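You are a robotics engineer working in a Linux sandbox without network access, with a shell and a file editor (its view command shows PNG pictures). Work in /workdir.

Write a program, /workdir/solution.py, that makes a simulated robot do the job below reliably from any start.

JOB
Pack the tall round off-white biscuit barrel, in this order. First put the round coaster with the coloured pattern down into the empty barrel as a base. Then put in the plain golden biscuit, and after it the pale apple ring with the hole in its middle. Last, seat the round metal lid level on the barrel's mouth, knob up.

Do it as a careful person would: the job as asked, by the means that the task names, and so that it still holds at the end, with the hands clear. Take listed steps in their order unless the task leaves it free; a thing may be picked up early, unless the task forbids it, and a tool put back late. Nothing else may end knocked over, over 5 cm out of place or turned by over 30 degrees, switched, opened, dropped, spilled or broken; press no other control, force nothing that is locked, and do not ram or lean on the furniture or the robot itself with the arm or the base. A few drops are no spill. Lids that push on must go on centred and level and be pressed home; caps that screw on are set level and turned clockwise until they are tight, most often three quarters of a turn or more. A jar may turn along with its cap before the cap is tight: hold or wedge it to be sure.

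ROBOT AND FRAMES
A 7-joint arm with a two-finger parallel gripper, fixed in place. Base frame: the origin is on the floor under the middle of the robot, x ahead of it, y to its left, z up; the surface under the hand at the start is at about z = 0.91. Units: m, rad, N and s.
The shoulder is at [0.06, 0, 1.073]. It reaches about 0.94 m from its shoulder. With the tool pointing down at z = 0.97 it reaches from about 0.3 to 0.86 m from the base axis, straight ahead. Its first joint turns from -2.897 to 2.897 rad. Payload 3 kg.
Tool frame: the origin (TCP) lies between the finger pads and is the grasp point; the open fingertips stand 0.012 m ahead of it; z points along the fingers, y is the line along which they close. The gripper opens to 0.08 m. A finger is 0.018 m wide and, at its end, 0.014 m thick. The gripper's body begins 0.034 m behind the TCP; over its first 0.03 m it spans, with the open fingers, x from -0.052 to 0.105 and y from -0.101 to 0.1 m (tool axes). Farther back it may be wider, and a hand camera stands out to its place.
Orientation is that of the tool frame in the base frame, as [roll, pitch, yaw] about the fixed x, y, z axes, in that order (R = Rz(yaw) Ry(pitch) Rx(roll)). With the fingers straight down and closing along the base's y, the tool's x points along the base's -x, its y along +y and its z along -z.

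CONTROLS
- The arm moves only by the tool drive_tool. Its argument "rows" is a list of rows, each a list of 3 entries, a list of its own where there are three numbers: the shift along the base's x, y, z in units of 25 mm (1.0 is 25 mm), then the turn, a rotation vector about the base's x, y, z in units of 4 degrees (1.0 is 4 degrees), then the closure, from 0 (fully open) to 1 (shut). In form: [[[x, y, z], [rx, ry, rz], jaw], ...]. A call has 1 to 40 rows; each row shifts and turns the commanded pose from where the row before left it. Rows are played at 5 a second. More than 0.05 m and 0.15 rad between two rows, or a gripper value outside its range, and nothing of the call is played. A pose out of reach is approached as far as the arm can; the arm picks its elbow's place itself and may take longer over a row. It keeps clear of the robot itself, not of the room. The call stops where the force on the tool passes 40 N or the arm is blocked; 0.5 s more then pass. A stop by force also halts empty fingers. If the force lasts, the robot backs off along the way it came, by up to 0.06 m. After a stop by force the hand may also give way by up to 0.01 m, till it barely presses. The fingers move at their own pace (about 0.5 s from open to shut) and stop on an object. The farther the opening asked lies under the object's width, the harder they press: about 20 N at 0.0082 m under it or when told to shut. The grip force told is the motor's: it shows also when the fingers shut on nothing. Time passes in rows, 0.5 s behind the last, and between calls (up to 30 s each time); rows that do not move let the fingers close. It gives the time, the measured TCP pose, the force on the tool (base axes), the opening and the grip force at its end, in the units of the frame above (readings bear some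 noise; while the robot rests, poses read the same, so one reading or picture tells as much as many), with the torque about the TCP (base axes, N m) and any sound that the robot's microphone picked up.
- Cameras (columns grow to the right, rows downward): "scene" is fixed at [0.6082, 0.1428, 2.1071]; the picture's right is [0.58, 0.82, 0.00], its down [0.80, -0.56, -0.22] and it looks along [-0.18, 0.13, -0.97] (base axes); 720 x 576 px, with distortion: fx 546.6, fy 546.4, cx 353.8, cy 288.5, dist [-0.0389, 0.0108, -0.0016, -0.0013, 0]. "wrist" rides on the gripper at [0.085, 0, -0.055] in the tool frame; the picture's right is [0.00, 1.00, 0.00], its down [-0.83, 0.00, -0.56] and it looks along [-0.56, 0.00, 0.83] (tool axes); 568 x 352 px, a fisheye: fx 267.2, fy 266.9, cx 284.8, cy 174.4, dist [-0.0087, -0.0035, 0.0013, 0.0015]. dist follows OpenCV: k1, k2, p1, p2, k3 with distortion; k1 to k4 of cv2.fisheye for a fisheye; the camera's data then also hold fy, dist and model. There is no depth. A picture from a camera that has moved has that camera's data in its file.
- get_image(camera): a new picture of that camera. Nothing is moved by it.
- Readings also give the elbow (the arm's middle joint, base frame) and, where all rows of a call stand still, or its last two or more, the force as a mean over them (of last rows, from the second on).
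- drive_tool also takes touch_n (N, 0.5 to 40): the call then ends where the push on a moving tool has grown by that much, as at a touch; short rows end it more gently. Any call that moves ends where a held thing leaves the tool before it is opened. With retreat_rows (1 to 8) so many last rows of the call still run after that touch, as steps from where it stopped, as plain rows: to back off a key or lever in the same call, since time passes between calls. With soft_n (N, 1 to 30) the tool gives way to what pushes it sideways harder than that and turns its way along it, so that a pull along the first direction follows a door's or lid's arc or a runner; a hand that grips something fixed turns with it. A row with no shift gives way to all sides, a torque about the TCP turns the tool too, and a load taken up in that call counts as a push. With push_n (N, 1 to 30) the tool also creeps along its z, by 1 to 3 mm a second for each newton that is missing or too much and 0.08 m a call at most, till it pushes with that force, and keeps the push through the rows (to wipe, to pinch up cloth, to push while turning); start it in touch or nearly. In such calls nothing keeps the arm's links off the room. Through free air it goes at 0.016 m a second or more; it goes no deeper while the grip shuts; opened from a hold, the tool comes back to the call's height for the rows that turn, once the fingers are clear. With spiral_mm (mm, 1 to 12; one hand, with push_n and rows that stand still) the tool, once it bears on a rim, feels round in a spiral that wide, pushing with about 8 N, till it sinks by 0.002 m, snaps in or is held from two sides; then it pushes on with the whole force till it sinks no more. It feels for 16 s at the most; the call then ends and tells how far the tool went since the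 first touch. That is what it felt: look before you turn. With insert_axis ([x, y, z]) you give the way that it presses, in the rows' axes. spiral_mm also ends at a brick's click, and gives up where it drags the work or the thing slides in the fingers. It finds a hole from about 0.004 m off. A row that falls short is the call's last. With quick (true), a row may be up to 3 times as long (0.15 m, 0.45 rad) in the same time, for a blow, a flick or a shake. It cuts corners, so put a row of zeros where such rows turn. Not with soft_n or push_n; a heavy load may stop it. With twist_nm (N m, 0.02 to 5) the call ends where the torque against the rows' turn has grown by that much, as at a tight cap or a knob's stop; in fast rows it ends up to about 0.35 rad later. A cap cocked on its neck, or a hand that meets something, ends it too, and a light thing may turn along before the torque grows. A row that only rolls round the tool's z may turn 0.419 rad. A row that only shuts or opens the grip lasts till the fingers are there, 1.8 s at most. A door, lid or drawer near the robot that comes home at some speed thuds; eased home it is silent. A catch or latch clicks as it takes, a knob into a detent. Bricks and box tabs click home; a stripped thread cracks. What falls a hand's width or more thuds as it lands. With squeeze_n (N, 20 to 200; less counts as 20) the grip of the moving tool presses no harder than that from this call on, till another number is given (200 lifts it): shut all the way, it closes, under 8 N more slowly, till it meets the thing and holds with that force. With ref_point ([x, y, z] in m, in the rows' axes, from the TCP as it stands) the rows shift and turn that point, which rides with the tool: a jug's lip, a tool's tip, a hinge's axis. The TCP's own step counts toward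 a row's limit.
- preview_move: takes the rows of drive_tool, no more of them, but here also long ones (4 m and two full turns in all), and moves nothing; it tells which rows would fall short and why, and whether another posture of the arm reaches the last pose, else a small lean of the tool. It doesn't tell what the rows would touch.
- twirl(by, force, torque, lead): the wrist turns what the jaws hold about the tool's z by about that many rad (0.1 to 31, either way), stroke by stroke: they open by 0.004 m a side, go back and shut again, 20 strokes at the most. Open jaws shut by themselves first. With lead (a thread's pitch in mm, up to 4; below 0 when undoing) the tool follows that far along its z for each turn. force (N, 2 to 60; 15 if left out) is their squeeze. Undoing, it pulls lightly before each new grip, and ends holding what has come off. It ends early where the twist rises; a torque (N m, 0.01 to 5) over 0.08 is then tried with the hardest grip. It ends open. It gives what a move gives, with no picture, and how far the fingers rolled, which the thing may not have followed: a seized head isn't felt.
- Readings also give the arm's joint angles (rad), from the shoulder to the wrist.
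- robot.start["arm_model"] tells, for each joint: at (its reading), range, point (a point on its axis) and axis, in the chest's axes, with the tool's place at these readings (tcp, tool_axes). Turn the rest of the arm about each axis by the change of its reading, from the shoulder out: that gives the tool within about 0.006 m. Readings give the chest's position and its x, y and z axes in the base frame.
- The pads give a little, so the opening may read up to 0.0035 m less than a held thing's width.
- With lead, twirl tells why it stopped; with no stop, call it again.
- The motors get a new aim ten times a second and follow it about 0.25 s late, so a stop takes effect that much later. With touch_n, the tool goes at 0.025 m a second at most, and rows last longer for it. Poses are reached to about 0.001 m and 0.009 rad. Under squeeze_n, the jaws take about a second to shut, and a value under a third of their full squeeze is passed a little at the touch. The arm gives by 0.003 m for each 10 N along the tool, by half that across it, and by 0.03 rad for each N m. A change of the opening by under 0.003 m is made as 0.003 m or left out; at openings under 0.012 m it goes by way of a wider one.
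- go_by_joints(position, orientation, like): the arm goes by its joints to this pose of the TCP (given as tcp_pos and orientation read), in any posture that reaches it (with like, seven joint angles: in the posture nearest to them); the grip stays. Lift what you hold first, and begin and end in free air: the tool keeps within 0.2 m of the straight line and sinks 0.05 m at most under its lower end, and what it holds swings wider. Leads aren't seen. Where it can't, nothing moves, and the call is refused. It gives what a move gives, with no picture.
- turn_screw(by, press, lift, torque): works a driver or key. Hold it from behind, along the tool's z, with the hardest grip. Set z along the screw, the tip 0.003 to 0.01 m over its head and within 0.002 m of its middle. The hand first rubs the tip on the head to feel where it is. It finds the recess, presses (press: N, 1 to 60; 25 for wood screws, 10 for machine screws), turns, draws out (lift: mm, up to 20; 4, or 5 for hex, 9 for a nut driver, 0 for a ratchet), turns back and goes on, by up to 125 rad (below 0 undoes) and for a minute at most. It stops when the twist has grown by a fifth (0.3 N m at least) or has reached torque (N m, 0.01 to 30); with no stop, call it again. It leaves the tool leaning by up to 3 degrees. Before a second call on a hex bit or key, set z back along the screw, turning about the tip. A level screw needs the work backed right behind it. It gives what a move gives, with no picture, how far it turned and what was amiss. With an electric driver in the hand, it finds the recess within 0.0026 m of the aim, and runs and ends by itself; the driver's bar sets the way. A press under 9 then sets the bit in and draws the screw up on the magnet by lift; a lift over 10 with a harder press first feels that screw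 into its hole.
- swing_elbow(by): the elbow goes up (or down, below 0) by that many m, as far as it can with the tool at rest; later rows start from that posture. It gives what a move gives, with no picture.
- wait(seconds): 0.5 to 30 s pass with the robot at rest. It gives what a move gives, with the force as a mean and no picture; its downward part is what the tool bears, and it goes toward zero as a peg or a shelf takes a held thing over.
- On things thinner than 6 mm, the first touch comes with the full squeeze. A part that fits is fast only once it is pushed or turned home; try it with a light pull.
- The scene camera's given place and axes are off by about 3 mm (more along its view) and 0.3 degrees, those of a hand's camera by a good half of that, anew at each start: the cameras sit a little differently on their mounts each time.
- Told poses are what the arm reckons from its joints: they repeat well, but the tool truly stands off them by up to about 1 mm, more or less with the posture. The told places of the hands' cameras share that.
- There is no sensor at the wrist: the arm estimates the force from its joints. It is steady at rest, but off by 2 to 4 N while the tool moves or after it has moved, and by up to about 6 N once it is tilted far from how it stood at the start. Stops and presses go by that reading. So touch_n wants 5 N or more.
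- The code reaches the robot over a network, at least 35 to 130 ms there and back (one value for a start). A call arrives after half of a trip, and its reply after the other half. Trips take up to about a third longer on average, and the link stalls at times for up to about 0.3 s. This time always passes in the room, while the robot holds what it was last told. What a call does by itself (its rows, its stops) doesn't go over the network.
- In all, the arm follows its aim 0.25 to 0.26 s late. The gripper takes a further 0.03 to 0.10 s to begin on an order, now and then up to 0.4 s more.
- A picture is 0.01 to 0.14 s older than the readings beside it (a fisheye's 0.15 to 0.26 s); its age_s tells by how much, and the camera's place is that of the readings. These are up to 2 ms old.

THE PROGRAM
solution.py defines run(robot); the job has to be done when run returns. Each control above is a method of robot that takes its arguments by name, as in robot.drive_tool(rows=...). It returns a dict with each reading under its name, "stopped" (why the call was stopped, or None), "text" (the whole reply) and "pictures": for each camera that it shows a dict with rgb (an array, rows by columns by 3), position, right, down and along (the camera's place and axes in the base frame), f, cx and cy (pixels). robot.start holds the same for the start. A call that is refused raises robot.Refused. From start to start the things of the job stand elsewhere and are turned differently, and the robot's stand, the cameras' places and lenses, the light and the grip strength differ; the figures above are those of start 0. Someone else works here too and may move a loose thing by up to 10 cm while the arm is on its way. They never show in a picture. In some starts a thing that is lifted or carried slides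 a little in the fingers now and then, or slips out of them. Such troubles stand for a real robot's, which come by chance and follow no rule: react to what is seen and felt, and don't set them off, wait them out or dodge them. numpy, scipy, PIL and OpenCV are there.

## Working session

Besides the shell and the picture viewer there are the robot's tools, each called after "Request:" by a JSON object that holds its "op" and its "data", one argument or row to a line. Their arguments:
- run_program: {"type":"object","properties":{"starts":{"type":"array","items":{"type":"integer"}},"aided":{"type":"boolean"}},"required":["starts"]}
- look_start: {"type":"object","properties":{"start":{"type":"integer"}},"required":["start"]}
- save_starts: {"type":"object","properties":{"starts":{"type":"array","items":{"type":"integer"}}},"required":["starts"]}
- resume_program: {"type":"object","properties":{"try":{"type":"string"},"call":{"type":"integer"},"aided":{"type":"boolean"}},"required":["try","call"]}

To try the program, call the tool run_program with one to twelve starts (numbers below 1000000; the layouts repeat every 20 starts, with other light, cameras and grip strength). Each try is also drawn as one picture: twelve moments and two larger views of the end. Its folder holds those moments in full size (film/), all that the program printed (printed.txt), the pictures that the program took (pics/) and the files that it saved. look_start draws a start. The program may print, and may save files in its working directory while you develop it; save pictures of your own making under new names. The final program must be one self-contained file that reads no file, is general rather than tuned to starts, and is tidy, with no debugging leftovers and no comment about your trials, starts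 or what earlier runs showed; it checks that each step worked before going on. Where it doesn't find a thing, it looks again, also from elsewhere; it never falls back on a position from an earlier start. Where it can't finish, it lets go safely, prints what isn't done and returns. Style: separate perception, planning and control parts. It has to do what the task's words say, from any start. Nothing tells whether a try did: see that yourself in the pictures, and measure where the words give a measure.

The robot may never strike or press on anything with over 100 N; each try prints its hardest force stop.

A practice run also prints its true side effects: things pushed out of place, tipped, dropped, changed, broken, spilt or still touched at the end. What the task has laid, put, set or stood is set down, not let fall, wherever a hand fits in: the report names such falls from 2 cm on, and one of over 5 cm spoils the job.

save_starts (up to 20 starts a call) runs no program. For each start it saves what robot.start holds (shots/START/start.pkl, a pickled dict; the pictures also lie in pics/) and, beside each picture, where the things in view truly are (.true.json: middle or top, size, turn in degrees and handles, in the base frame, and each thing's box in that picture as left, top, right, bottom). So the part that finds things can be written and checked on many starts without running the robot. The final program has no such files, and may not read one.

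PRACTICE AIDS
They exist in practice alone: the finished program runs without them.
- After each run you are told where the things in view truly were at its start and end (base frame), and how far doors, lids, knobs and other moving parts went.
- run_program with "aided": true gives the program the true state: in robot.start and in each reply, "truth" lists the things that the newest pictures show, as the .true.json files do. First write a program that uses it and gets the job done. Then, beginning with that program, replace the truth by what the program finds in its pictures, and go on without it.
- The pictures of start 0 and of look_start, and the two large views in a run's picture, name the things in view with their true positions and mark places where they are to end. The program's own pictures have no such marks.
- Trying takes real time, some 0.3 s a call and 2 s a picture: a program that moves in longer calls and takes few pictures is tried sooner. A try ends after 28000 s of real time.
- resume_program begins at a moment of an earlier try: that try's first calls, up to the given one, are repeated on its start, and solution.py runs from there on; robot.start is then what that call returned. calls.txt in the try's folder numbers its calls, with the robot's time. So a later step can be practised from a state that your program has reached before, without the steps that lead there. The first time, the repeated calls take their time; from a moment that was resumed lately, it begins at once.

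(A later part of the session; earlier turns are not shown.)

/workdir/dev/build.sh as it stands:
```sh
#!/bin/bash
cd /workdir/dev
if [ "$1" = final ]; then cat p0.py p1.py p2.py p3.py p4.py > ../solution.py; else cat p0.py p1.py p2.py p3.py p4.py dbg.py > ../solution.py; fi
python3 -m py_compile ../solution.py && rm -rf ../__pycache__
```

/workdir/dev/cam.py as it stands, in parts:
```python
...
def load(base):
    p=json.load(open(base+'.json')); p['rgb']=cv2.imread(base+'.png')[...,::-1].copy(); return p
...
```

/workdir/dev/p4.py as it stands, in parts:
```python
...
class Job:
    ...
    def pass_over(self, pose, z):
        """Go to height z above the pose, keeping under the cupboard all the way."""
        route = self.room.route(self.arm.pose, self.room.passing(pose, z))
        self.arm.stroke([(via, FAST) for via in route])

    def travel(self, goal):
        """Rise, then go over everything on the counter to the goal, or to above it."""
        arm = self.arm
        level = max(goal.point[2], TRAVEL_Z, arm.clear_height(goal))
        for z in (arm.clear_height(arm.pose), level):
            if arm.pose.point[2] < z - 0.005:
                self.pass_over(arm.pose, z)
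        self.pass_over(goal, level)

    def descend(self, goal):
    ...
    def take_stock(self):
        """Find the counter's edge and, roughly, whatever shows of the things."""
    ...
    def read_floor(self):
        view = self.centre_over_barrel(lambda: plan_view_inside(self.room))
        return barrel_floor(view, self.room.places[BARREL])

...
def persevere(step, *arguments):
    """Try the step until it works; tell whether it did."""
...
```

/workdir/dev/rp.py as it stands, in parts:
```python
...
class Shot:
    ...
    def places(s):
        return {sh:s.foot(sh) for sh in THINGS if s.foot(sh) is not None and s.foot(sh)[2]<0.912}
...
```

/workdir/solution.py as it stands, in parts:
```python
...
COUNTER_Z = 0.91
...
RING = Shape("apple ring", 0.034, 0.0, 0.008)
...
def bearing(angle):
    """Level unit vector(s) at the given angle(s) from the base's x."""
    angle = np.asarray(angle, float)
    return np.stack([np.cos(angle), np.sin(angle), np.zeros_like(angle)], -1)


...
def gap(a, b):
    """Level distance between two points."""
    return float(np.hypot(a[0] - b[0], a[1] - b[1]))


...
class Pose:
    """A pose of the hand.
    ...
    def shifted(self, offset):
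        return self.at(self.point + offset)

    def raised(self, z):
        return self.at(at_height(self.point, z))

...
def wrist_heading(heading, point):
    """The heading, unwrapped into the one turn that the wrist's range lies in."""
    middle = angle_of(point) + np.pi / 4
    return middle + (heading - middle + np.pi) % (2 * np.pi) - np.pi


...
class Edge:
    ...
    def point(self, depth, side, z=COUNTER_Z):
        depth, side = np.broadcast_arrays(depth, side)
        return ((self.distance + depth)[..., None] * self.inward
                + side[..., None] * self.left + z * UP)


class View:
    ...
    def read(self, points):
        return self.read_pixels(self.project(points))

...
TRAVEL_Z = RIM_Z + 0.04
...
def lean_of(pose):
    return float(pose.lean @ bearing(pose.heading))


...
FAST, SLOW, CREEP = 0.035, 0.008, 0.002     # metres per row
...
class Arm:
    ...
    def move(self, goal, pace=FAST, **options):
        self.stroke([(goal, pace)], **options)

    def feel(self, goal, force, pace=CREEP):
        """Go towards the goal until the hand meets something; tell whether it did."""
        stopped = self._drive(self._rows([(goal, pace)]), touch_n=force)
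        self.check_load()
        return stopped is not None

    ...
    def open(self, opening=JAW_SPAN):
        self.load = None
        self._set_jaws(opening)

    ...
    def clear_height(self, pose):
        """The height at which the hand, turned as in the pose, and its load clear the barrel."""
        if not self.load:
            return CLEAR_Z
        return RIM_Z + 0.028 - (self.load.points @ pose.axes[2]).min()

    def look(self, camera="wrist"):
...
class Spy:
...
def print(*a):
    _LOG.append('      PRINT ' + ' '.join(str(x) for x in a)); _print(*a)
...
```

```bash
cd /workdir; ls runs | tail -8; ls runs/051*; head -60 runs/051*/log.txt | cut -c1-220; cat dev/dbg.py; cat dev/x10.py
```

```text
047_start2168
047_start2184
047_start2207
047_start2221
048_start2221
049_start2221
050_start2138
051_start2221
calls.txt
film
film.png
log.txt
meta.pkl
pics
printed.txt
solution.py
  1 [152] _run_code>open>_set_jaws>_work_jaws  p=[0.5259, -0.2882, 1.1326] F=[-0.8, -2.6, 1.5] w=0.0798 g=0.1  ['heard: thud']
  2 PIC scene _run_module_as_main>_run_code>take_stock>look coaster[0.664, 0.018, 0.917] barrel[0.686, 0.016, 1.0] biscuit[0.691, 0.037, 0.924] ring[0.526, -0.289, 0.914] lid[0.618, -0.466, 0.934]
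      NOTE fit_edge Edge(angle=np.float64(-0.0006485177720304895), distance=0.48200876383543123)
      NOTE find_thing lid None
      NOTE find_thing barrel None
      NOTE find_thing coaster None
      NOTE find_thing biscuit [0.6976 0.0343 0.91  ]
      NOTE find_thing apple ring None
  3 [155] centre_over_barrel>locate>hints>travel>pass_over>stroke  p=[0.5256, -0.2882, 1.2698] F=[-0.8, -2.4, -0.9] w=0.0798 g=0.2  
  4 [157] centre_over_barrel>locate>hints>travel>pass_over>stroke  p=[0.4219, -0.0002, 1.2693] F=[-1.8, -3.7, 2.4] w=0.0798 g=0.1  
  5 PIC wrist read_floor>centre_over_barrel>locate>hints>look coaster[0.664, 0.018, 0.917] barrel[0.686, 0.016, 1.0] biscuit[0.691, 0.037, 0.924] ring[0.526, -0.289, 0.914] lid[0.618, -0.466, 0.934]
      NOTE find_thing barrel [0.6837 0.0166 0.91  ]
  6 [159] centre_over_barrel>locate>overlook>travel>pass_over>stroke  p=[0.6332, 0.0163, 1.2292] F=[-0.3, -1.2, -0.3] w=0.0798 g=0.1  
  7 PIC wrist read_floor>centre_over_barrel>locate>overlook>look coaster[0.664, 0.018, 0.917] barrel[0.686, 0.016, 1.0] biscuit[0.691, 0.037, 0.924] ring[0.526, -0.289, 0.914] lid[0.618, -0.466, 0.934]
      NOTE confirm_thing biscuit [0.6912 0.0377 0.91  ]
      NOTE find_thing barrel [0.6857 0.0157 0.91  ]
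  8 [163] read_floor>centre_over_barrel>travel>pass_over>stroke  p=[0.6853, 0.055, 1.1313] F=[-0.5, -1.4, 1.6] w=0.0798 g=0.0  
  9 PIC wrist _run_module_as_main>_run_code>read_floor>centre_over_barrel>look coaster[0.664, 0.018, 0.917] barrel[0.686, 0.016, 1.0] biscuit[0.691, 0.037, 0.924] lid[0.618, -0.466, 0.934]
      NOTE confirm_thing barrel [0.6864 0.0156 0.91  ]
 10 [164] _run_code>travel>pass_over>stroke  p=[0.6852, 0.0552, 1.1314] F=[-0.4, -1.2, 1.6] w=0.0798 g=0.1  
 11 [170] _run_module_as_main>_run_code>feel {'touch_n': 5} p=[0.685, 0.0548, 1.2697] F=[-1.9, -2.9, -0.9] w=0.0798 g=0.0 stopped in row 18: the force on the tool changed by as much as was asked; the commanded pose now l
      PRINT old touch True [0.685  0.0548 1.2697] 0.006598017203016587
 12 [172] _run_code>travel>pass_over>stroke  p=[0.6855, 0.0553, 1.1313] F=[-2.6, -2.2, 0.5] w=0.0798 g=0.1  
 13 [174] _run_module_as_main>_run_code>feel {'touch_n': 5} p=[0.6852, 0.0549, 1.1727] F=[-2.1, -2.1, -1.2] w=0.0798 g=0.0  
 14 [176] _run_module_as_main>_run_code>feel {'touch_n': 5} p=[0.6852, 0.055, 1.1859] F=[-0.3, -0.2, -1.5] w=0.0798 g=0.1  
 15 [180] _run_module_as_main>_run_code>feel {'touch_n': 5} p=[0.6853, 0.0558, 1.2666] F=[-1.6, 0.0, 0.6] w=0.0798 g=0.1 stopped in row 11: the force on the tool changed by as much as was asked; the commanded pose now li
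      PRINT new touch True [0.6853 0.0558 1.2666] 0.004265323883305833
 16 [184] fetch_flat>locate>hints>travel>pass_over>stroke  p=[0.4221, 0.0, 1.2695] F=[-0.1, -1.3, 1.0] w=0.0798 g=0.0  
 17 PIC wrist pack>fetch>fetch_flat>locate>hints>look coaster[0.664, 0.018, 0.917] barrel[0.686, 0.016, 1.0] biscuit[0.691, 0.037, 0.924] ring[0.526, -0.289, 0.914] lid[0.618, -0.466, 0.934]
      NOTE find_thing apple ring [ 0.5198 -0.2887  0.91  ]
 18 [186] fetch_flat>locate>overlook>travel>pass_over>stroke  p=[0.499, -0.2896, 1.2308] F=[0.0, -1.5, 0.8] w=0.0798 g=0.1  
 19 PIC wrist pack>fetch>fetch_flat>locate>overlook>look coaster[0.664, 0.018, 0.917] barrel[0.686, 0.016, 1.0] biscuit[0.691, 0.037, 0.924] ring[0.526, -0.289, 0.914] lid[0.618, -0.466, 0.934]
      NOTE confirm_thing biscuit None
      NOTE find_thing biscuit None
      NOTE confirm_thing barrel [0.6838 0.0139 0.91  ]
      NOTE find_thing apple ring [ 0.5246 -0.2912  0.91  ]
      NOTE plan_grip Pose(point=array([ 0.5246, -0.2912,  0.922 ]), heading=np.float64(-0.5068177961903063), lean=array([ 0., -0.,  0.]))
 20 [188] take_from_above>touch_down>hover_over>travel>pass_over>stroke  p=[0.5247, -0.2902, 1.129] F=[-0.4, -1.5, 0.8] w=0.0798 g=0.1  
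 21 [189] touch_down>hover_over>descend>travel>pass_over>stroke  p=[0.5244, -0.2912, 1.1302] F=[-0.9, -1.1, 1.3] w=0.0798 g=0.0  
 22 [190] take_from_above>touch_down>hover_over>descend>pass_over>stroke  p=[0.5247, -0.292, 1.105] F=[-0.2, -2.4, 2.6] w=0.0798 g=0.1  
 23 [197] fetch_flat>take_from_above>touch_down>hover_over>descend>feel {'touch_n': 8} p=[0.5244, -0.2909, 0.9474] F=[-0.7, -2.8, 1.6] w=0.0798 g=0.1  
 24 PIC wrist fetch>fetch_flat>take_from_above>touch_down>hover_over>recheck>look coaster[0.664, 0.018, 0.917] barrel[0.686, 0.016, 1.0] biscuit[0.691, 0.037, 0.924] ring[0.526, -0.289, 0.914] lid[0.618, -0.466, 0.934]
      NOTE confirm_thing apple ring [ 0.5254 -0.2882  0.91  ]
 25 [198] fetch_flat>take_from_above>touch_down>hover_over>move>stroke  p=[0.5256, -0.2885, 0.9384] F=[-0.5, -3.9, 0.7] w=0.0798 g=0.0  
 26 [202] pack>fetch>fetch_flat>take_from_above>touch_down>feel {'touch_n': 5} p=[0.5257, -0.2888, 0.9225] F=[-0.4, -2.9, 0.6] w=0.0798 g=0.1 stopped in row 20: the force on the tool changed by as much as was asked; the 
 27 PIC wrist pack>fetch>fetch_flat>take_from_above>touch_down>recheck>look coaster[0.664, 0.018, 0.917] barrel[0.686, 0.016, 1.0] biscuit[0.691, 0.037, 0.924] ring[0.526, -0.289, 0.914] lid[0.618, -0.466, 0.934]
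      NOTE confirm_thing apple ring [ 0.5259 -0.2881  0.91  ]
 28 [203] pack>fetch>fetch_flat>take_from_above>move>stroke  p=[0.5257, -0.2886, 0.9235] F=[0.5, -2.7, -0.9] w=0.0798 g=0.1  
 29 [204] fetch>fetch_flat>take_from_above>grip>_set_jaws>_work_jaws {'squeeze_n': 20} p=[0.526, -0.2888, 0.9234] F=[0.2, -2.0, -0.1] w=0.0707 g=0.1  
 30 [206] fetch>fetch_flat>take_from_above>grip>_set_jaws>_work_jaws {'squeeze_n': 20} p=[0.526, -0.2888, 0.9235] F=[0.2, -1.9, 0.0] w=0.06 g=28.1 stopped in row 3: the held thing left the tool; the commanded pose is now
 31 [207] fetch>fetch_flat>take_from_above>open>_set_jaws>_work_jaws  p=[0.526, -0.2888, 0.9235] F=[0.2, -2.0, -0.1] w=0.08 g=0.1  
      PRINT Setback: the jaws did not get hold of the apple ring.
 32 [209] fetch_flat>locate>overlook>travel>pass_over>stroke  p=[0.5258, -0.2885, 1.106] F=[-1.1, -1.4, 2.5] w=0.08 g=0.1  
 33 [210] fetch_flat>locate>overlook>travel>pass_over>stroke  p=[0.5265, -0.2883, 1.2289] F=[0.2, -1.4, 1.1] w=0.08 g=0.1  
 34 [212] fetch_flat>locate>overlook>travel>pass_over>stroke  p=[0.5056, -0.2883, 1.23] F=[1.7, -2.2, 0.4] w=0.08 g=0.1  
 35 PIC wrist pack>fetch>fetch_flat>locate>overlook>look coaster[0.664, 0.018, 0.917] barrel[0.686, 0.016, 1.0] biscuit[0.691, 0.037, 0.924] ring[0.526, -0.29, 0.914] lid[0.618, -0.466, 0.934]
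      NOTE confirm_thing biscuit None
      NOTE find_thing biscuit None
      NOTE confirm_thing barrel [0.6842 0.0162 0.91  ]
      NOTE find_thing apple ring [ 0.5254 -0.2896  0.91  ]


# ---- development only ----
import pickle, inspect
np.set_printoptions(precision=4, suppress=True, linewidth=200)
_LOG = []; _META = []
def note(*a):
    _LOG.append('      NOTE ' + ' '.join(str(x) for x in a))
def _who():
    return '>'.join(f.function for f in inspect.stack(0)[2:9][::-1] if f.function not in ('run', '_run', 'persevere', '_drive', 'call', '<module>', 'main'))
class Spy:
    def __init__(s, r):
        s.r = r; s.start = r.start; s.Refused = r.Refused; s.n = 0; s.last = r.start
    def __getattr__(s, name):
        def call(**kw):
            s.n += 1
            rep = getattr(s.r, name)(**kw)
            if name == 'get_image':
                T = {t['name']: t for t in rep.get('truth', [])}
                _META.append(dict(n=s.n, cam=kw['camera'], who=_who(), pos=s.last['tcp_pos'], ori=s.last['orientation'], width=s.last['width'], truth=T))
                _LOG.append(f"{s.n:3d} PIC {kw['camera']} {_who()} " + ' '.join(f"{k.split()[-1]}{t['centre']}" + (f"tilt{t['tilt']}" if t.get('tilt') else '') for k, t in T.items() if k in ('coaster', 'biscuit', 'apple ring', 'biscuit barrel', 'biscuit barrel lid')))
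            else:
                s.last = rep
                heard = [l for l in rep['text'].split('\n') if l.startswith('heard')]
                opts = {k: v for k, v in kw.items() if k != 'rows'}
                _LOG.append(f"{s.n:3d} [{rep['time_s']:.0f}] {_who()} {opts or ''} p={rep['tcp_pos']} F={rep['force']} w={rep['width']} g={rep['gripper_force']} {(rep['stopped'] or '')[:220]} {heard or ''}")
            return rep
        return call
_run = run
_print = print
def print(*a):
    _LOG.append('      PRINT ' + ' '.join(str(x) for x in a)); _print(*a)
def _wrap(fn):
    def g(*a, **k):
        r = fn(*a, **k)
        if fn.__name__ in ('find_thing', 'confirm_thing'): note(fn.__name__, a[1].name, r)
        elif fn.__name__ == 'measure': note('gauge', None if r is None else r.ravel())
        else: note(fn.__name__, r)
        return r
    return g
for _f in ('find_thing', 'confirm_thing', 'fit_edge', 'plan_grip', 'plan_perch', 'plan_rake', 'plan_lid', 'find_upright', 'plan_tip', 'changed_area'):
    globals()[_f] = _wrap(globals()[_f])
LidGauge.measure = _wrap(LidGauge.measure)
def run(robot):
    try:
        _run(Spy(robot))
    finally:
        open('log.txt', 'w').write('\n'.join(_LOG) + '\n'); pickle.dump(_META, open('meta.pkl', 'wb'))

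_OFFS = [0.10, 0.05, 0.02]
def run(robot):
    spy=Spy(robot); job=Job(spy)
    real=Job.seat_lid
    def wrong(self):
        if _OFFS:
            d=_OFFS.pop(0); print('offset',d)
            self.over_mouth=self.over_mouth.shifted(d*self.room.edge.left)
            self.travel(self.over_mouth)
        real(self)
    Job.seat_lid=wrong
    try:
        job.take_stock(); print(persevere(job.close_barrel)); persevere(job.stand_clear)
    finally:
        open('log.txt', 'w').write('\n'.join(_LOG) + '\n'); pickle.dump(_META, open('meta.pkl', 'wb'))
```

```bash
cd /workdir; cat dev/p1.py
```

```text
# =============================================================================
# Perception
# =============================================================================

CELL = 0.002
FAINT_STEP = 0.008


@dataclass(frozen=True)
class Edge:
    """The counter's front edge: a line `distance` from the base's axis."""
    angle: float
    distance: float

    @property
    def inward(self):
        return bearing(self.angle)

    @property
    def left(self):
        return bearing(self.angle + np.pi / 2)

    def depth(self, points):
        return np.asarray(points) @ self.inward - self.distance

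    def side(self, points):
        return np.asarray(points) @ self.left

    def point(self, depth, side, z=COUNTER_Z):
        depth, side = np.broadcast_arrays(depth, side)
        return ((self.distance + depth)[..., None] * self.inward
                + side[..., None] * self.left + z * UP)


class View:
    """One picture, read at places in the room.

    Colours are logarithmic (lightness, red-green, yellow-blue), so that
    differences do not depend on exposure or colour cast.
    """

    def __init__(self, picture):
        self.position = np.array(picture["position"], float)
        u, _, vt = np.linalg.svd([picture["right"], picture["down"], picture["along"]])
        self.axes = u @ vt
        self.focal = np.array([picture["f"], picture.get("fy", picture["f"])])
        self.middle = np.array([picture["cx"], picture["cy"]])
        self.lens = np.array(picture.get("dist", np.zeros(5)), float)
        self.fisheye = picture.get("model") == "fisheye"
        rgb = cv2.GaussianBlur(np.asarray(picture["rgb"], np.float32), (0, 0), 0.7)
        r, g, b = np.moveaxis(np.log(rgb + 8), -1, 0)
        self.colours = np.dstack([(r + g + b) / 3, r - g, (r + g) / 2 - b])
        self.clear = np.ones(r.shape, np.uint8)
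        if self.fisheye:
            rows, columns = np.indices(r.shape)
            self.clear[np.hypot(columns - self.middle[0], rows - self.middle[1])
                       > 0.49 * r.shape[1]] = 0

    def project(self, points):
        x, y, z = np.moveaxis((np.asarray(points) - self.position) @ self.axes.T, -1, 0)
        if self.fisheye:
            r = np.hypot(x, y) + 1e-12
            theta = np.minimum(np.arctan2(r, z), 1.5)
            scale = theta * np.polyval([*self.lens[::-1], 1], theta ** 2) / r
            plane = np.stack([x * scale, y * scale], -1)
        else:
            k1, k2, p1, p2, k3 = self.lens
            x, y = (np.clip(v / np.maximum(z, 1e-3), -1.5, 1.5) for v in (x, y))
            r2 = x * x + y * y
            scale = np.polyval([k3, k2, k1, 1], r2)
            plane = np.stack([x * scale + 2 * p1 * x * y + p2 * (r2 + 2 * x * x),
                              y * scale + p1 * (r2 + 2 * y * y) + 2 * p2 * x * y], -1)
        return plane * self.focal + self.middle

    def read_pixels(self, pixels):
        """Colours at the pixels, and whether each is in clear view."""
        shape = pixels.shape[:-1]
        grid = pixels.reshape(shape[0], -1, 2).astype(np.float32)
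        colours = cv2.remap(self.colours, grid, None, cv2.INTER_LINEAR,
                            borderMode=cv2.BORDER_REPLICATE)
        clear = cv2.remap(self.clear, grid, None, cv2.INTER_NEAREST)
        return colours.reshape(*shape, 3), clear.reshape(shape) > 0

    def read(self, points):
        return self.read_pixels(self.project(points))

    def hide(self, points, margin=3):
        """Leave out the part of the picture that a convex body covers."""
        hull = cv2.convexHull(np.round(self.project(points)).astype(np.int32))
        cv2.fillConvexPoly(self.clear, hull, 0)
        cv2.polylines(self.clear, [hull], True, 0, 2 * margin)

    def without(self, bodies, margin=3):
        """The same view, less what the bodies cover."""
        view = copy.copy(self)
        view.clear = self.clear.copy()
        for points in bodies:
            view.hide(points, margin)
        return view

    def drawn_back(self, distance):
        """The same picture, as if taken from farther back along the camera's view."""
        view = copy.copy(self)
        view.position = self.position - distance * self.axes[2]
        return view

    def hide_hand(self, pose, width):
        for sign in (-1, 1):
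            inner = width / 2
            tip = box_corners((-0.010, 0.010), (sign * inner, sign * (inner + 0.014)),
                              (-0.008, FINGERTIP))
            root = box_corners((-0.011, 0.011), (sign * (inner + 0.008), sign * (inner + 0.028)),
                               (-0.040, -0.024))
            self.hide(pose.carry(np.vstack([tip, root])))
        for y in np.arange(-0.11, 0.11, 0.02):
            self.hide(pose.carry(box_corners((-0.03, 0.02), (y, y + 0.02), (-0.07, -0.034))))


def circle(centre, radius, count=72):
    """Points on level circles; `radius` may be an array, which adds a first axis."""
    spokes = bearing(np.arange(count) * 2 * np.pi / count)
    return np.asarray(centre) + np.asarray(radius)[..., None, None] * spokes


def colour_slopes(colours, blur=1.0):
    """Per cell of a map: size of the colour gradient and its doubled direction."""
    d0 = ndimage.gaussian_filter(colours, (blur, blur, 0), (1, 0, 0))
    d1 = ndimage.gaussian_filter(colours, (blur, blur, 0), (0, 1, 0))
    doubled = ((d0 + 1j * d1) ** 2).sum(-1)
    return np.sqrt(np.abs(doubled)), doubled / (np.abs(doubled) + 1e-12)


def find_edge(view):
    """The counter's front edge: plain and light beyond it, busy or dark before it."""
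    step = 2 * CELL
    x, y = np.meshgrid(np.arange(-0.2, 1.1, step), np.arange(-1.0, 1.0, step), indexing="ij")
    colours, clear = view.read(np.dstack([x, y, np.full_like(x, COUNTER_Z)]))
    slope, _ = colour_slopes(colours)
    smooth = clear & (slope < 0.03) & (np.hypot(x, y) < 1.0)
    if not smooth.any():
        return None
    plain = smooth & (colours[..., 0] > np.percentile(colours[smooth, 0], 85) - 0.6)
    maps = np.dstack([plain, clear & ~plain, clear * np.minimum(slope / 0.08, 1)]).astype(np.float32)
    distances, sides = np.arange(0.25, 0.85, step), np.arange(-0.5, 0.5, 2 * step)
    best, best_score = None, 0.15
    for angle in np.radians(np.arange(-80, 80, 0.5)):
        places = Edge(angle, 0.0).point(distances[:, None], sides)
        cells = ((places[..., 1::-1] - [y[0, 0], x[0, 0]]) / step).astype(np.float32)
        beyond, before, border = np.moveaxis(cv2.remap(maps, cells, None, cv2.INTER_LINEAR), -1, 0)
        score = (beyond[8:] * before[:-8] * border[4:-4]).mean(1)
        if score.max() > best_score:
            best, best_score = Edge(angle, distances[score.argmax() + 4]), score.max()
    return best and (fit_edge(view, best, 0.0, 0.4) or best)


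def steps_across(view, pixels, normals, window):
    """Along each normal, the colour step that is likeliest to be the outline.

    Returns its offset in pixels, how far it can be trusted, and what is in view.
    """
    extent = np.ceil(2 * window.max()) + 3
    offsets = np.arange(-extent, extent + 0.1, 0.5)
    colours, clear = view.read_pixels(pixels[:, None] + offsets[:, None] * normals[:, None])
    steps = np.linalg.norm(ndimage.gaussian_filter(colours, (0.7, 1.6, 0), (0, 1, 0)), axis=-1)
    clear = ndimage.minimum_filter1d(clear, 7, axis=1)
    strength = clear * steps ** 2 / (steps ** 2 + FAINT_STEP ** 2)
    merit = (strength * np.exp(-0.5 * (offsets / window[:, None]) ** 2))[:, 1:-1]
    merit *= (steps[:, 1:-1] >= steps[:, :-2]) & (steps[:, 1:-1] >= steps[:, 2:])
    rows, peak = np.arange(len(pixels)), merit.argmax(1) + 1
    before, top, after = (steps[rows, peak + k] for k in (-1, 0, 1))
    between = np.clip(0.25 * (after - before) / (2 * top - before - after + 1e-9), -0.5, 0.5)
    seen = clear[:, len(offsets) // 2]
    return offsets[peak] + between, seen * strength[rows, peak], seen


def fit_outline(view, outline, values, reach, priors):
    """Move a modelled outline onto the colour steps in the picture.

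    `outline(values)` gives its points and the direction across it at each;
    `reach` is how far off it may be, `priors` how far each value may stray.
    Returns the values, the share of the visible outline that lies on a step,
    and the share that is visible.
    """
    values = start = np.array(values, float)
    stiffness = 1 / np.array(priors) ** 2
    for span in np.geomspace(reach, 0.0015, 5):
        points, across = outline(values)
        pixels = view.project(points)
        along = view.project(points + 1e-4 * np.cross(UP, across)) - pixels
        normals = along[:, ::-1] * [1, -1] / np.linalg.norm(along, axis=1, keepdims=True)
        per_metre = np.abs(((view.project(points + 1e-4 * across) - pixels) * normals).sum(1)) / 1e-4
        window = np.clip(span * per_metre, 1.5, 30.0)
        found, trust, seen = steps_across(view, pixels, normals, window)
        if seen.sum() < 12:
            return values, 0.0, seen.mean()
        slopes = np.stack([((view.project(outline(values + 1e-4 * nudge)[0]) - pixels) * normals).sum(1)
                           for nudge in np.eye(len(values))], 1) / 1e-4
        change = np.zeros(len(values))
        for scale in (1.0, 0.7, 0.5, 0.4, 0.4):
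            spread = np.maximum(scale * window, 0.8)
            weights = trust / (1 + ((found - slopes @ change) / spread) ** 2) ** 2 / spread
            normal = slopes.T @ (weights[:, None] * slopes) + np.diag(stiffness)
            change = np.linalg.solve(normal, slopes.T @ (weights * found) + stiffness * (start - values))
        values = values + change
    on_step = np.abs(found - slopes @ change) < np.maximum(0.0012 * per_metre, 1.0)
    return values, float((trust * on_step).sum() / seen.sum()), float(seen.mean())


def fit_edge(view, edge, side, half_length):
    """The edge made exact round the given place along it, or None."""
    sides = np.linspace(-half_length, half_length, 120)

    def outline(values):
        return (edge.point(values[0] + values[1] * sides, side + sides),
                np.tile(edge.inward, (len(sides), 1)))

    (shift, slant), support, seen = fit_outline(view, outline, [0.0, 0.0], 0.015, [0.05, 0.2])
    if support * seen < 0.3:
        return None
    angle = edge.angle - np.arctan(slant)
    return Edge(angle, float(edge.point(shift, side) @ bearing(angle)))


def silhouette(view, shape, foot, count=96):
    """The outline that a camera sees of a thing standing at `foot`."""
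    spokes = circle(np.zeros(3), 1.0, count)
    facing = spokes @ (view.position - foot) > shape.radius
    radii, heights = np.full(count, shape.radius), np.full(count, shape.high)
    if shape is BARREL:
        radii[facing] -= BARREL_WALL
    elif shape is not LID:  # its side and its top are of one colour
        heights[facing] = shape.low
    return radii[:, None] * spokes + heights[:, None] * UP, spokes


def face_points(shape, foot):
    return circle(foot + shape.high * UP, shape.radius * np.linspace(0.45, 0.85, 5)).reshape(-1, 3)


def shows_pattern(view, foot):
    """Whether the coaster shows its coloured face, and not its plain cork back."""
    colours, clear = view.read(face_points(COASTER, foot))
    return clear.any() and np.subtract(*np.percentile(colours[clear, 1], [80, 20])) > 0.07


def pattern_middle(view, foot):
    """The coaster's foot, from the point round which its rings of colour are sharpest."""
    rings = circle(COASTER.high * UP, np.arange(0.006, COASTER.radius + 0.005, 0.001), 48)

    def sharpness(place):
        colours, clear = view.read(place + rings)
        steps = np.diff(colours, axis=0) * (clear[1:] & clear[:-1])[..., None]
        return (steps.mean(1) ** 2).sum()

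    for span in (np.arange(-6, 7) * 0.0015, np.arange(-2, 3) * 0.0005):
        foot = max((foot + [x, y, 0.0] for x in span for y in span), key=sharpness)
    return foot


def fit_thing(view, shape, foot, reach=0.008):
    """The thing's foot made exact, with the outline's support and visible share.

    The height is fitted too, as it takes up the error in the camera's own.
    """
    patterned = shape is COASTER and shows_pattern(view, foot)
    if patterned:
        foot, reach = pattern_middle(view, foot), 0.003
    points, spokes = silhouette(view, shape, foot)
    fit, support, seen = fit_outline(view, lambda values: (values + points, spokes), foot, reach,
                                     [0.05, 0.05, 0.002])
    return foot if patterned else at_height(fit, foot[2]), support, seen


def round_places(view, shape, middle, edge, half_depth, half_side, count):
    """Feet at which an outline of the thing's size stands out most, best first."""
    pad = shape.radius + 0.01
    depths = edge.depth(middle) + np.arange(-half_depth - pad, half_depth + pad, CELL)
    sides = edge.side(middle) + np.arange(-half_side - pad, half_side + pad, CELL)
    places = edge.point(depths[:, None], sides, middle[2] + shape.high)
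    colours, clear = view.read(places)
    slope, direction = colour_slopes(colours)
    field = direction * slope / (slope + 0.02) * ndimage.minimum_filter(clear, 5)
    span = np.arange(-int(pad / CELL), int(pad / CELL) + 1) * CELL
    offsets = span[:, None] + 1j * span
    band = np.exp(-0.5 * ((np.abs(offsets) - shape.radius) / CELL) ** 2)
    kernel = band * np.exp(2j * np.angle(offsets)) / band.sum()
    score = sum(cv2.filter2D(part(field).astype(np.float32), -1, part(kernel).astype(np.float32),
                             borderType=cv2.BORDER_CONSTANT) for part in (np.real, np.imag))
    peaks = (score == ndimage.maximum_filter(score, 9)) & (score > 0.1) & (depths[:, None] > -0.01)
    order = np.argsort(-score[peaks])[:count]
    return [at_height(place, middle[2]) for place in places[peaks][order]]


def median_colour(view, points):
    colours, clear = view.read(points)
    return np.median(colours[clear], axis=0) if clear.sum() > 8 else np.full(3, np.nan)


def appearance(view, shape, foot, edge):
    """A thing's colour against the counter round it, and how varied it is."""
    top = foot + shape.high * UP
    around = circle(at_height(foot, COUNTER_Z), shape.radius + np.array([0.015, 0.025, 0.035]))
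    counter = median_colour(view, around[edge.depth(around) > 0.005])
    if shape is BARREL:
        face = circle(at_height(foot, BARREL_FLOOR_Z), np.linspace(0.01, 0.066, 8)).reshape(-1, 3)
        share = (top[2] - BARREL_FLOOR_Z) / (view.position[2] - BARREL_FLOOR_Z)
        at_mouth = face + share * (view.position - face)
        face = face[np.linalg.norm(at_mouth - top, axis=1) < shape.radius - 0.008]
    else:
        face = face_points(shape, foot)
    if len(face) < 20:
        return np.full(3, np.nan), np.nan, np.nan
    colours, clear = view.read(face)
    if clear.sum() < 20:
        return np.full(3, np.nan), np.nan, np.nan
    colour = np.median(colours[clear], axis=0)
    variety = np.median(np.linalg.norm(colours[clear] - colour, axis=1))
    core = median_colour(view, circle(top, np.array([0.002, 0.004]), 12))
    return colour - counter, variety, np.linalg.norm(core - colour)


def looks_like(shape, colour, variety, core):
    light, red, yellow = colour
    if shape is BARREL:
        return light < -0.55 and 0.0 < red < 0.13 and variety < 0.3
    if shape is LID:
        return -1.2 < light < -0.15 and 0.04 < red < 0.25 and yellow < 0.33 and variety < 0.26
    if shape is RING:
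        return abs(light) < 0.3 and red < 0.09 and 0.13 < yellow < 0.35 and variety < 0.12 and core > 0.1
    if shape is COASTER and 0.12 < variety < 0.55:
        return -0.65 < light < 0.1 and red < 0.17 and abs(yellow) < 0.12 and core > 0.55
    # The biscuit and the coaster's cork back differ in size alone.
    return -0.9 < light < -0.25 and red > 0.18 and yellow > 0.43 and variety < 0.12


def confirm_thing(view, shape, foot, reach=0.008):
    """The exact foot of a thing that is expected at `foot`, or None.

    From close by it matters that the camera may sit nearer or farther than is told.
    """
    for error in (0.0, 0.004, -0.004, 0.008):
        found, support, seen = fit_thing(view.drawn_back(error), shape, foot, reach)
        if support > (0.7 if error or shape is COASTER else 0.55) and seen > 0.35:
            return found
    return None


def find_thing(view, shape, edge, near=None):
    """The thing's foot, round the given place or anywhere on the counter, or None."""
    if near is None:
        places = round_places(view, shape, edge.point(0.17, 0.0), edge, 0.2, 0.75, 12)
    else:
        places = round_places(view, shape, near, edge, 0.13, 0.13, 5)
    best, best_support = None, 0.45
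    for place in places:
        foot, support, seen = fit_thing(view, shape, place)
        if support <= best_support or seen < 0.6:
            continue
        told_by_size = shape is BARREL and view.fisheye and support > 0.65
        if told_by_size or looks_like(shape, *appearance(view, shape, foot, edge)):
            best, best_support = foot, support
    return best


def yellowness(view, points):
    colours, clear = view.read(points)
    return np.where(clear, colours[..., 2], np.nan)


def upright_disc(foot, normal, radius, count=16):
    """Points round a disc that stands on its rim at `foot`."""
    spokes = circle(np.zeros(3), 1.0, count) @ [np.cross(normal, UP), UP, normal]
    return foot + radius * (UP + spokes)


def find_upright(views, shape, edge):
    """Foot and normal of a piece of food that stands on its rim, or None.

    Small yellowish patches that all views show above the counter are tried as discs.
    """
    def shares_of_rim(disc):
        rim = upright_disc(*disc, shape.radius)
        middle = rim.mean(0)
        both_sides = middle + np.multiply.outer([0.7, 1.3], rim - middle)
        return [np.mean(np.subtract(*yellowness(view, both_sides)) > 0.05) for view in views]

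    places = edge.point(np.arange(0.0, 0.3, CELL)[:, None], np.arange(-0.75, 0.75, CELL),
                        COUNTER_Z + 1.6 * shape.radius)
    tints = np.array([tint - np.nanmedian(tint) for tint in (yellowness(view, places) for view in views)])
    patches, count = ndimage.label(((tints > 0.05).sum(0) >= 2) & ~(tints <= 0.05).any(0))
    areas = np.bincount(patches.ravel()) * CELL ** 2
    shifts = np.linspace(-0.01, 0.01, 5)
    discs = [(at_height(places[patches == patch].mean(0), COUNTER_Z) + [x, y, 0.0], normal)
             for patch in range(1, count + 1) if 1.5e-4 < areas[patch] < 2.5e-3
             for x in shifts for y in shifts for normal in bearing(np.arange(0.0, np.pi, 0.2))]
    best = max(discs, key=lambda disc: sum(shares_of_rim(disc)), default=None)
    return best if best and sum(shares_of_rim(best)) > 1.7 else None


def fit_lid(view, top, normal):
    """The middle and the normal of the lid's top face made exact, and their support."""
    spokes = circle(np.zeros(3), 1.0, 120)
    facing = spokes @ turn(np.cross(UP, normal)).T @ (view.position - top) > LID.radius + 0.004
    spokes = np.vstack([spokes, spokes[facing]])
    points = LID.radius * spokes
    points[len(facing):, 2] = LID.low - LID.high

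    def tilt(values):
        return turn([values[3], values[4], 0.0])

    def outline(values):
        return values[:3] + points @ tilt(values).T, spokes @ tilt(values).T

    values, support, seen = fit_outline(view, outline, [*top, *np.cross(UP, normal)[:2]], 0.006,
                                        [0.01, 0.01, 0.01, 0.1, 0.1])
    return np.array([values[:3], tilt(values) @ UP]), support * (seen > 0.4)


class LidGauge:
    """Measures the lid's top face in space: its middle and its normal.

    One picture of the lid lying at a known place takes out the camera's errors.
    """

    def __init__(self, view, pose, top):
        self.bias = np.zeros(3)
        self.held = np.array([top - pose.point, UP]) @ pose.axes
        lid = self.measure(view, pose)
        if lid is not None and np.linalg.norm(lid[0] - top) < 0.01:
            self.bias = (lid[0] - top) @ pose.axes

    def measure(self, view, pose, guess=None):
        """The lid near the guess, or near where it last was in the hand; or None.

        It may have slid down between the fingers, or swung about them.
        """
        if guess is None:
            top, normal = pose.carry(self.held[0]), pose.axes @ self.held[1]
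        else:
            top, normal = guess[0] + pose.axes @ self.bias, guess[1]
        fits = [fit_lid(view, top - slide * UP, turn(swing * pose.axes[:, 1]) @ normal)
                for slide in (0.0, 0.003, -0.003, 0.007, -0.007, 0.012) for swing in (0.0, -0.12, 0.12)]
        (top, normal), support = max(fits, key=lambda result: result[1])
        if support < 0.6:
            return None
        self.held = np.array([top - pose.point, normal]) @ pose.axes
        return np.array([top - pose.axes @ self.bias, normal])


def find_lid_on_rim(view, pose, gauge, edge, barrel):
    """The lid's top face if it lies on the barrel's rim, or None. The open mouth measures lower."""
    for foot in round_places(view, LID, at_height(barrel, RIM_Z - LID.low / 2), edge, 0.05, 0.05, 3):
        lid = gauge.measure(view, pose, (foot + LID.high * UP, UP))
        if lid is not None and lid[0, 2] > SEATED_TOP_Z - 0.008:
            return lid
    return None


def is_seated(lid):
    top, normal = lid
    return abs(top[2] - SEATED_TOP_Z) < 0.003 and gap(normal, UP) < np.radians(1.5)


def body_points(shape, foot):
    return np.vstack([circle(foot + z * UP, shape.radius, 24) for z in (0.0, shape.high)])


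def body_outlines(view):
    """Pixels on long, sharp outlines. Shadows on the counter have short ones at most."""
    sharp = colour_slopes(view.colours, 1.2)[0] - colour_slopes(view.colours, 3.0)[0] > 0.008
    sharp &= ndimage.minimum_filter(view.clear, 5) > 0
    pieces, _ = ndimage.label(sharp, np.ones((3, 3)))
    sharp &= np.bincount(pieces.ravel())[pieces] >= 25
    outlines, _ = ndimage.label(ndimage.maximum_filter(sharp, 7))
    return sharp & (np.bincount(outlines.ravel(), sharp.ravel())[outlines] >= 320)


class Clutter:
    """A map of where bodies other than the job's things may stand round `middle`.

    Seen from the middle, all that lies behind an outline counts as taken.
    """
    HALF_SIZE = 0.26

    def __init__(self, view, edge, middle, places):
        view = view.without([body_points(shape, foot + 0.002 * UP) for shape, foot in places.items()], 6)
        span = np.arange(-self.HALF_SIZE, self.HALF_SIZE, CELL)
        x, y = np.meshgrid(span, span, indexing="ij")
        spots = at_height(middle, COUNTER_Z) + np.dstack([x, y, np.full_like(x, 0.04)])
        pixels = view.project(spots).astype(np.float32)
        on_counter = edge.depth(spots) > 0.03
        marked = on_counter & (cv2.remap(np.uint8(body_outlines(view)), pixels, None, cv2.INTER_NEAREST) > 0)
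        radius, sector = np.hypot(x, y), np.degrees(np.arctan2(y, x)).astype(int) % 360
        nearest = np.ones(360)
        np.minimum.at(nearest, sector[marked], radius[marked])
        taken = on_counter & (radius >= ndimage.grey_opening(nearest, 15, mode="wrap")[sector])
        self.corner = spots[0, 0, :2]
        outer, inner = (ndimage.distance_transform_edt(cells) for cells in (~taken, taken))
        self.distances = CELL * (outer - inner)
        if not taken.any():
            self.distances[:] = 1.0

    def distance(self, points):
        """Level distance from the clutter; below 0 inside it."""
        return ndimage.map_coordinates(self.distances, (points[:, :2] - self.corner).T / CELL,
                                       order=1, mode="nearest")


def barrel_floor(view, barrel):
    """Colours of the barrel's floor on a grid, and which of them are in view."""
    span = np.arange(-0.064, 0.065, CELL)
    x, y = np.meshgrid(span, span)
    colours, clear = view.read(at_height(barrel, BARREL_FLOOR_Z + 0.01) + np.dstack([x, y, 0 * x]))
    return ndimage.gaussian_filter(colours, (1, 1, 0)), clear & (np.hypot(x, y) < span[-1])


def changed_area(before, after):
    """The area of the barrel's floor that looks different in the two readings."""
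    seen = before[1] & after[1]
    if not seen.any():
        return 0.0
    exposure = np.median((after[0] - before[0])[seen], axis=0)
    changes = [np.linalg.norm(after[0] - exposure - np.roll(before[0], (i, j), (0, 1)), axis=-1)
               for i in range(-2, 3) for j in range(-2, 3)]
    return float((seen & (np.min(changes, axis=0) > 0.13)).sum()) * CELL ** 2
```

```bash
cd /workdir; python3 - <<'E'
p='dev/p4.py'; s=open(p).read()
old='''        level = max(goal.point[2], TRAVEL_Z, arm.clear_height(goal))
        for z in (arm.clear_height(arm.pose), level):
            if arm.pose.point[2] < z - 0.005:
                self.pass_over(arm.pose, z)
        self.pass_over(goal, level)
'''
new='''        level = max(TRAVEL_Z, arm.clear_height(goal))
        for z in (arm.clear_height(arm.pose), level):
            if arm.pose.point[2] < z - 0.005:
                self.pass_over(arm.pose, z)
        self.pass_over(goal, max(level, goal.point[2]))
'''
assert old in s; open(p,'w').write(s.replace(old,new))
E
cat > dev/x12.py <<'E'


def run(robot):
    spy=Spy(robot); job=Job(spy); arm=job.arm
    try:
        job.take_stock(); room=job.room; edge=room.edge
        job.floor=job.read_floor()
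        persevere(job.fetch_flat,RING)
        lean=lean_of(arm.load.taken_at)
        sides=np.arange(0.12,0.36,0.02)
        side=max(sides,key=lambda s:min(min(gap(edge.point(0.05,s),f)-sh.radius for sh,f in room.places.items()),0.15)-0.01*s)
        a=edge.angle-0.7
        p=edge.point(0.035,side,TRAVEL_Z)
        up=Pose(p,wrist_heading(a+np.pi,p),np.zeros(3))
        job.travel(up)
        flat=replace(up,lean=(np.pi/2-lean)*bearing(a))
        arm.move(flat,SLOW)
        arm.move(flat.raised(COUNTER_Z+0.06),SLOW,touch_n=8)
        print('touch',arm.feel(flat.raised(COUNTER_Z+0.0335),5,CREEP),arm.pose)
        arm.look('scene')
        arm.open(); arm.move(arm.pose.shifted(-0.05*bearing(a)),SLOW); arm.move(arm.pose.raised(TRAVEL_Z)); arm.move(replace(arm.pose,lean=np.zeros(3)))
        arm.look('scene')
        print(persevere(job.pack,RING)); persevere(job.stand_clear)
    finally:
        open('log.txt', 'w').write('\n'.join(_LOG) + '\n'); pickle.dump(_META, open('meta.pkl', 'wb'))
E
bash dev/build.sh; cat dev/x12.py >> solution.py
```

```text
(no output)
```

Request:
{"op": "run_program", "data": {
  "starts": [0,3,5,9],
  "aided": true
}}

```text
start 0: the program crashed; ended at 49 s after 23 calls; force stops 0; side effects: apple ring is still touched; spotted bowl is still touched; picture: runs/052_start0/film.png
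truly, at the start (base frame, m): coaster middle [0.263, 0.52, 0.913], turned 60.0 degrees; biscuit barrel middle [0.468, 0.468, 1.0], turned 36.0 degrees; biscuit middle [0.236, 0.652, 0.914], turned -120.0 degrees; apple ring middle [0.556, 0.173, 0.914], turned 19.0 degrees; biscuit barrel lid middle [0.728, 0.1, 0.934], turned 45.0 degrees
truly, at the end (base frame, m): coaster middle [0.263, 0.52, 0.913], turned 60.0 degrees; biscuit barrel middle [0.416, 0.476, 1.0], turned 36.0 degrees; biscuit middle [0.236, 0.652, 0.914], turned -120.0 degrees; apple ring middle [0.13, 0.602, 1.022], turned -77.0 degrees; biscuit barrel lid middle [0.728, 0.1, 0.934], turned 45.0 degrees; bowl middle [0.113, 0.75, 0.958], turned 45.0 degrees; spotted tray middle [0.031, 0.902, 1.055], turned 45.0 degrees; bread tin lid middle [0.361, 0.813, 1.007], turned -10.0 degrees; bread tin middle [0.361, 0.813, 0.957], turned -10.0 degrees; cookery book middle [0.147, 0.935, 1.032], turned 45.0 degrees; cookery book middle [0.124, 0.95, 1.045], turned 45.0 degrees; cookery book middle [0.198, 0.948, 1.02], turned 45.0 degrees
truly, parts that move: kettle lid turns from 0 (shut) to 82 (open) degrees: -0 at the start, -0 to -0 on the way, -0 at the end; kettle switch turns from 0 (shut) to 14 (open) degrees: 0 at the start, 0 to 0 on the way, 0 at the end; toaster lever slides from 0 (shut) to 70 (open) mm: -0 at the start, -0 to -0 on the way, -0 at the end; top alcove drawer slides from 0 (shut) to 400 (open) mm: 0 at the start, 0 to 0 on the way, 0 at the end; middle alcove drawer slides from 0 (shut) to 400 (open) mm: 0 at the start, 0 to 0 on the way, 0 at the end
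Traceback (most recent call last):
  File "solution.py", line 1617, in run
    arm.move(flat.raised(COUNTER_Z+0.06),SLOW,touch_n=8)
    ~~~~~~~~^^^^^^^^^^^^^^^^^^^^^^^^^^^^^^^^^^^^^^^^^^^^
  File "solution.py", line 1027, in move
    self.stroke([(goal, pace)], **options)
    ~~~~~~~~~~~^^^^^^^^^^^^^^^^^^^^^^^^^^^
  File "solution.py", line 1024, in stroke
    raise Setback("the arm was stopped on its way")
<run_path>.Setback: the arm was stopped on its way

start 3: the program ran to its end; ended at 108 s after 57 calls; force stops 0; side effects: none; picture: runs/052_start3/film.png
truly, at the start (base frame, m): coaster middle [0.303, 0.54, 0.913], turned -138.0 degrees; biscuit barrel middle [0.468, 0.482, 1.0], turned -21.0 degrees; biscuit middle [0.198, 0.653, 0.914], turned 26.0 degrees; apple ring middle [0.643, 0.342, 0.914], turned 163.0 degrees; biscuit barrel lid middle [0.702, 0.158, 0.934], turned -108.0 degrees
truly, at the end (base frame, m): coaster middle [0.303, 0.54, 0.913], turned -138.0 degrees; biscuit barrel middle [0.468, 0.482, 1.0], turned -21.0 degrees; biscuit middle [0.198, 0.653, 0.914], turned 26.0 degrees; apple ring middle [0.468, 0.483, 0.918], turned -155.0 degrees; biscuit barrel lid middle [0.702, 0.158, 0.934], turned -108.0 degrees
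truly, parts that move: kettle lid turns from 0 (shut) to 82 (open) degrees: -0 at the start, -0 to -0 on the way, -0 at the end; toaster lever slides from 0 (shut) to 70 (open) mm: -0 at the start, -0 to -0 on the way, -0 at the end; top alcove drawer slides from 0 (shut) to 400 (open) mm: 0 at the start, 0 to 0 on the way, 0 at the end; kettle switch turns from 0 (shut) to 14 (open) degrees: 0 at the start, 0 to 0 on the way, 0 at the end; middle alcove drawer slides from 0 (shut) to 400 (open) mm: 0 at the start, 0 to 0 on the way, 0 at the end; corner cupboard door turns from 0 (shut) to 82 (open) degrees: 0 at the start, 0 to 0 on the way, 0 at the end
touch True Pose(point=array([0.2154, 0.5768, 0.9642]), heading=3.21728576867436, lean=array([1.6152, 0.1192, 0.    ]))
True

start 5: the program crashed; ended at 53 s after 25 calls; force stops 0; side effects: apple ring is still touched; picture: runs/052_start5/film.png
truly, at the start (base frame, m): coaster middle [0.301, 0.557, 0.913], turned 148.0 degrees; biscuit barrel middle [0.501, 0.49, 1.0], turned -84.0 degrees; biscuit middle [0.238, 0.65, 0.914], turned -46.0 degrees; apple ring middle [0.528, 0.283, 0.914], turned -90.0 degrees; biscuit barrel lid middle [0.772, 0.154, 0.934], turned -155.0 degrees
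truly, at the end (base frame, m): coaster middle [0.301, 0.557, 0.913], turned 148.0 degrees; biscuit barrel middle [0.593, 0.478, 1.0], turned -83.0 degrees; biscuit middle [0.238, 0.65, 0.914], turned -46.0 degrees; apple ring middle [0.171, 0.641, 1.023], turned 94.0 degrees; biscuit barrel lid middle [0.772, 0.154, 0.934], turned -155.0 degrees; bowl middle [0.149, 0.785, 0.958], turned 45.0 degrees; spotted tray middle [0.067, 0.938, 1.055], turned 45.0 degrees; bread tin lid middle [0.396, 0.848, 1.007], turned -10.0 degrees; bread tin middle [0.396, 0.848, 0.957], turned -10.0 degrees; cookery book middle [0.183, 0.97, 1.032], turned 45.0 degrees; cookery book middle [0.16, 0.986, 1.045], turned 45.0 degrees; cookery book middle [0.234, 0.983, 1.02], turned 45.0 degrees
truly, parts that move: kettle lid turns from 0 (shut) to 82 (open) degrees: -0 at the start, -0 to -0 on the way, -0 at the end; kettle switch turns from 0 (shut) to 14 (open) degrees: 0 at the start, 0 to 0 on the way, 0 at the end; top alcove drawer slides from 0 (shut) to 400 (open) mm: 0 at the start, 0 to 0 on the way, 0 at the end; toaster lever slides from 0 (shut) to 70 (open) mm: -0 at the start, -0 to -0 on the way, -0 at the end; middle alcove drawer slides from 0 (shut) to 400 (open) mm: 0 at the start, 0 to 0 on the way, 0 at the end
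Traceback (most recent call last):
  File "solution.py", line 1617, in run
    arm.move(flat.raised(COUNTER_Z+0.06),SLOW,touch_n=8)
    ~~~~~~~~^^^^^^^^^^^^^^^^^^^^^^^^^^^^^^^^^^^^^^^^^^^^
  File "solution.py", line 1027, in move
    self.stroke([(goal, pace)], **options)
    ~~~~~~~~~~~^^^^^^^^^^^^^^^^^^^^^^^^^^^
  File "solution.py", line 1024, in stroke
    raise Setback("the arm was stopped on its way")
<run_path>.Setback: the arm was stopped on its way

start 9: the program ran to its end; ended at 157 s after 88 calls; force stops 0; side effects: none; picture: runs/052_start9/film.png
truly, at the start (base frame, m): coaster middle [0.257, 0.598, 0.913], turned -63.0 degrees; biscuit barrel middle [0.44, 0.54, 1.0], turned -130.0 degrees; biscuit middle [0.11, 0.637, 0.914], turned 143.0 degrees; apple ring middle [0.559, 0.414, 0.914], turned -18.0 degrees; biscuit barrel lid middle [0.629, 0.203, 0.934], turned 162.0 degrees
truly, at the end (base frame, m): coaster middle [0.257, 0.598, 0.913], turned -63.0 degrees; biscuit barrel middle [0.385, 0.527, 1.0], turned -130.0 degrees; biscuit middle [0.11, 0.637, 0.914], turned 143.0 degrees; apple ring middle [0.38, 0.523, 0.918], turned -177.0 degrees; biscuit barrel lid middle [0.629, 0.203, 0.934], turned 162.0 degrees
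truly, parts that move: kettle lid turns from 0 (shut) to 82 (open) degrees: -0 at the start, -0 to -0 on the way, -0 at the end; kettle switch turns from 0 (shut) to 14 (open) degrees: 0 at the start, 0 to 0 on the way, 0 at the end; toaster lever slides from 0 (shut) to 70 (open) mm: -0 at the start, -0 to -0 on the way, -0 at the end; top alcove drawer slides from 0 (shut) to 400 (open) mm: 0 at the start, 0 to 0 on the way, 0 at the end
touch True Pose(point=array([0.2471, 0.4722, 0.9674]), heading=3.2328747126461526, lean=array([1.6578, 0.1506, 0.    ]))
Setback: the apple ring is not to be seen on the counter.
True
```

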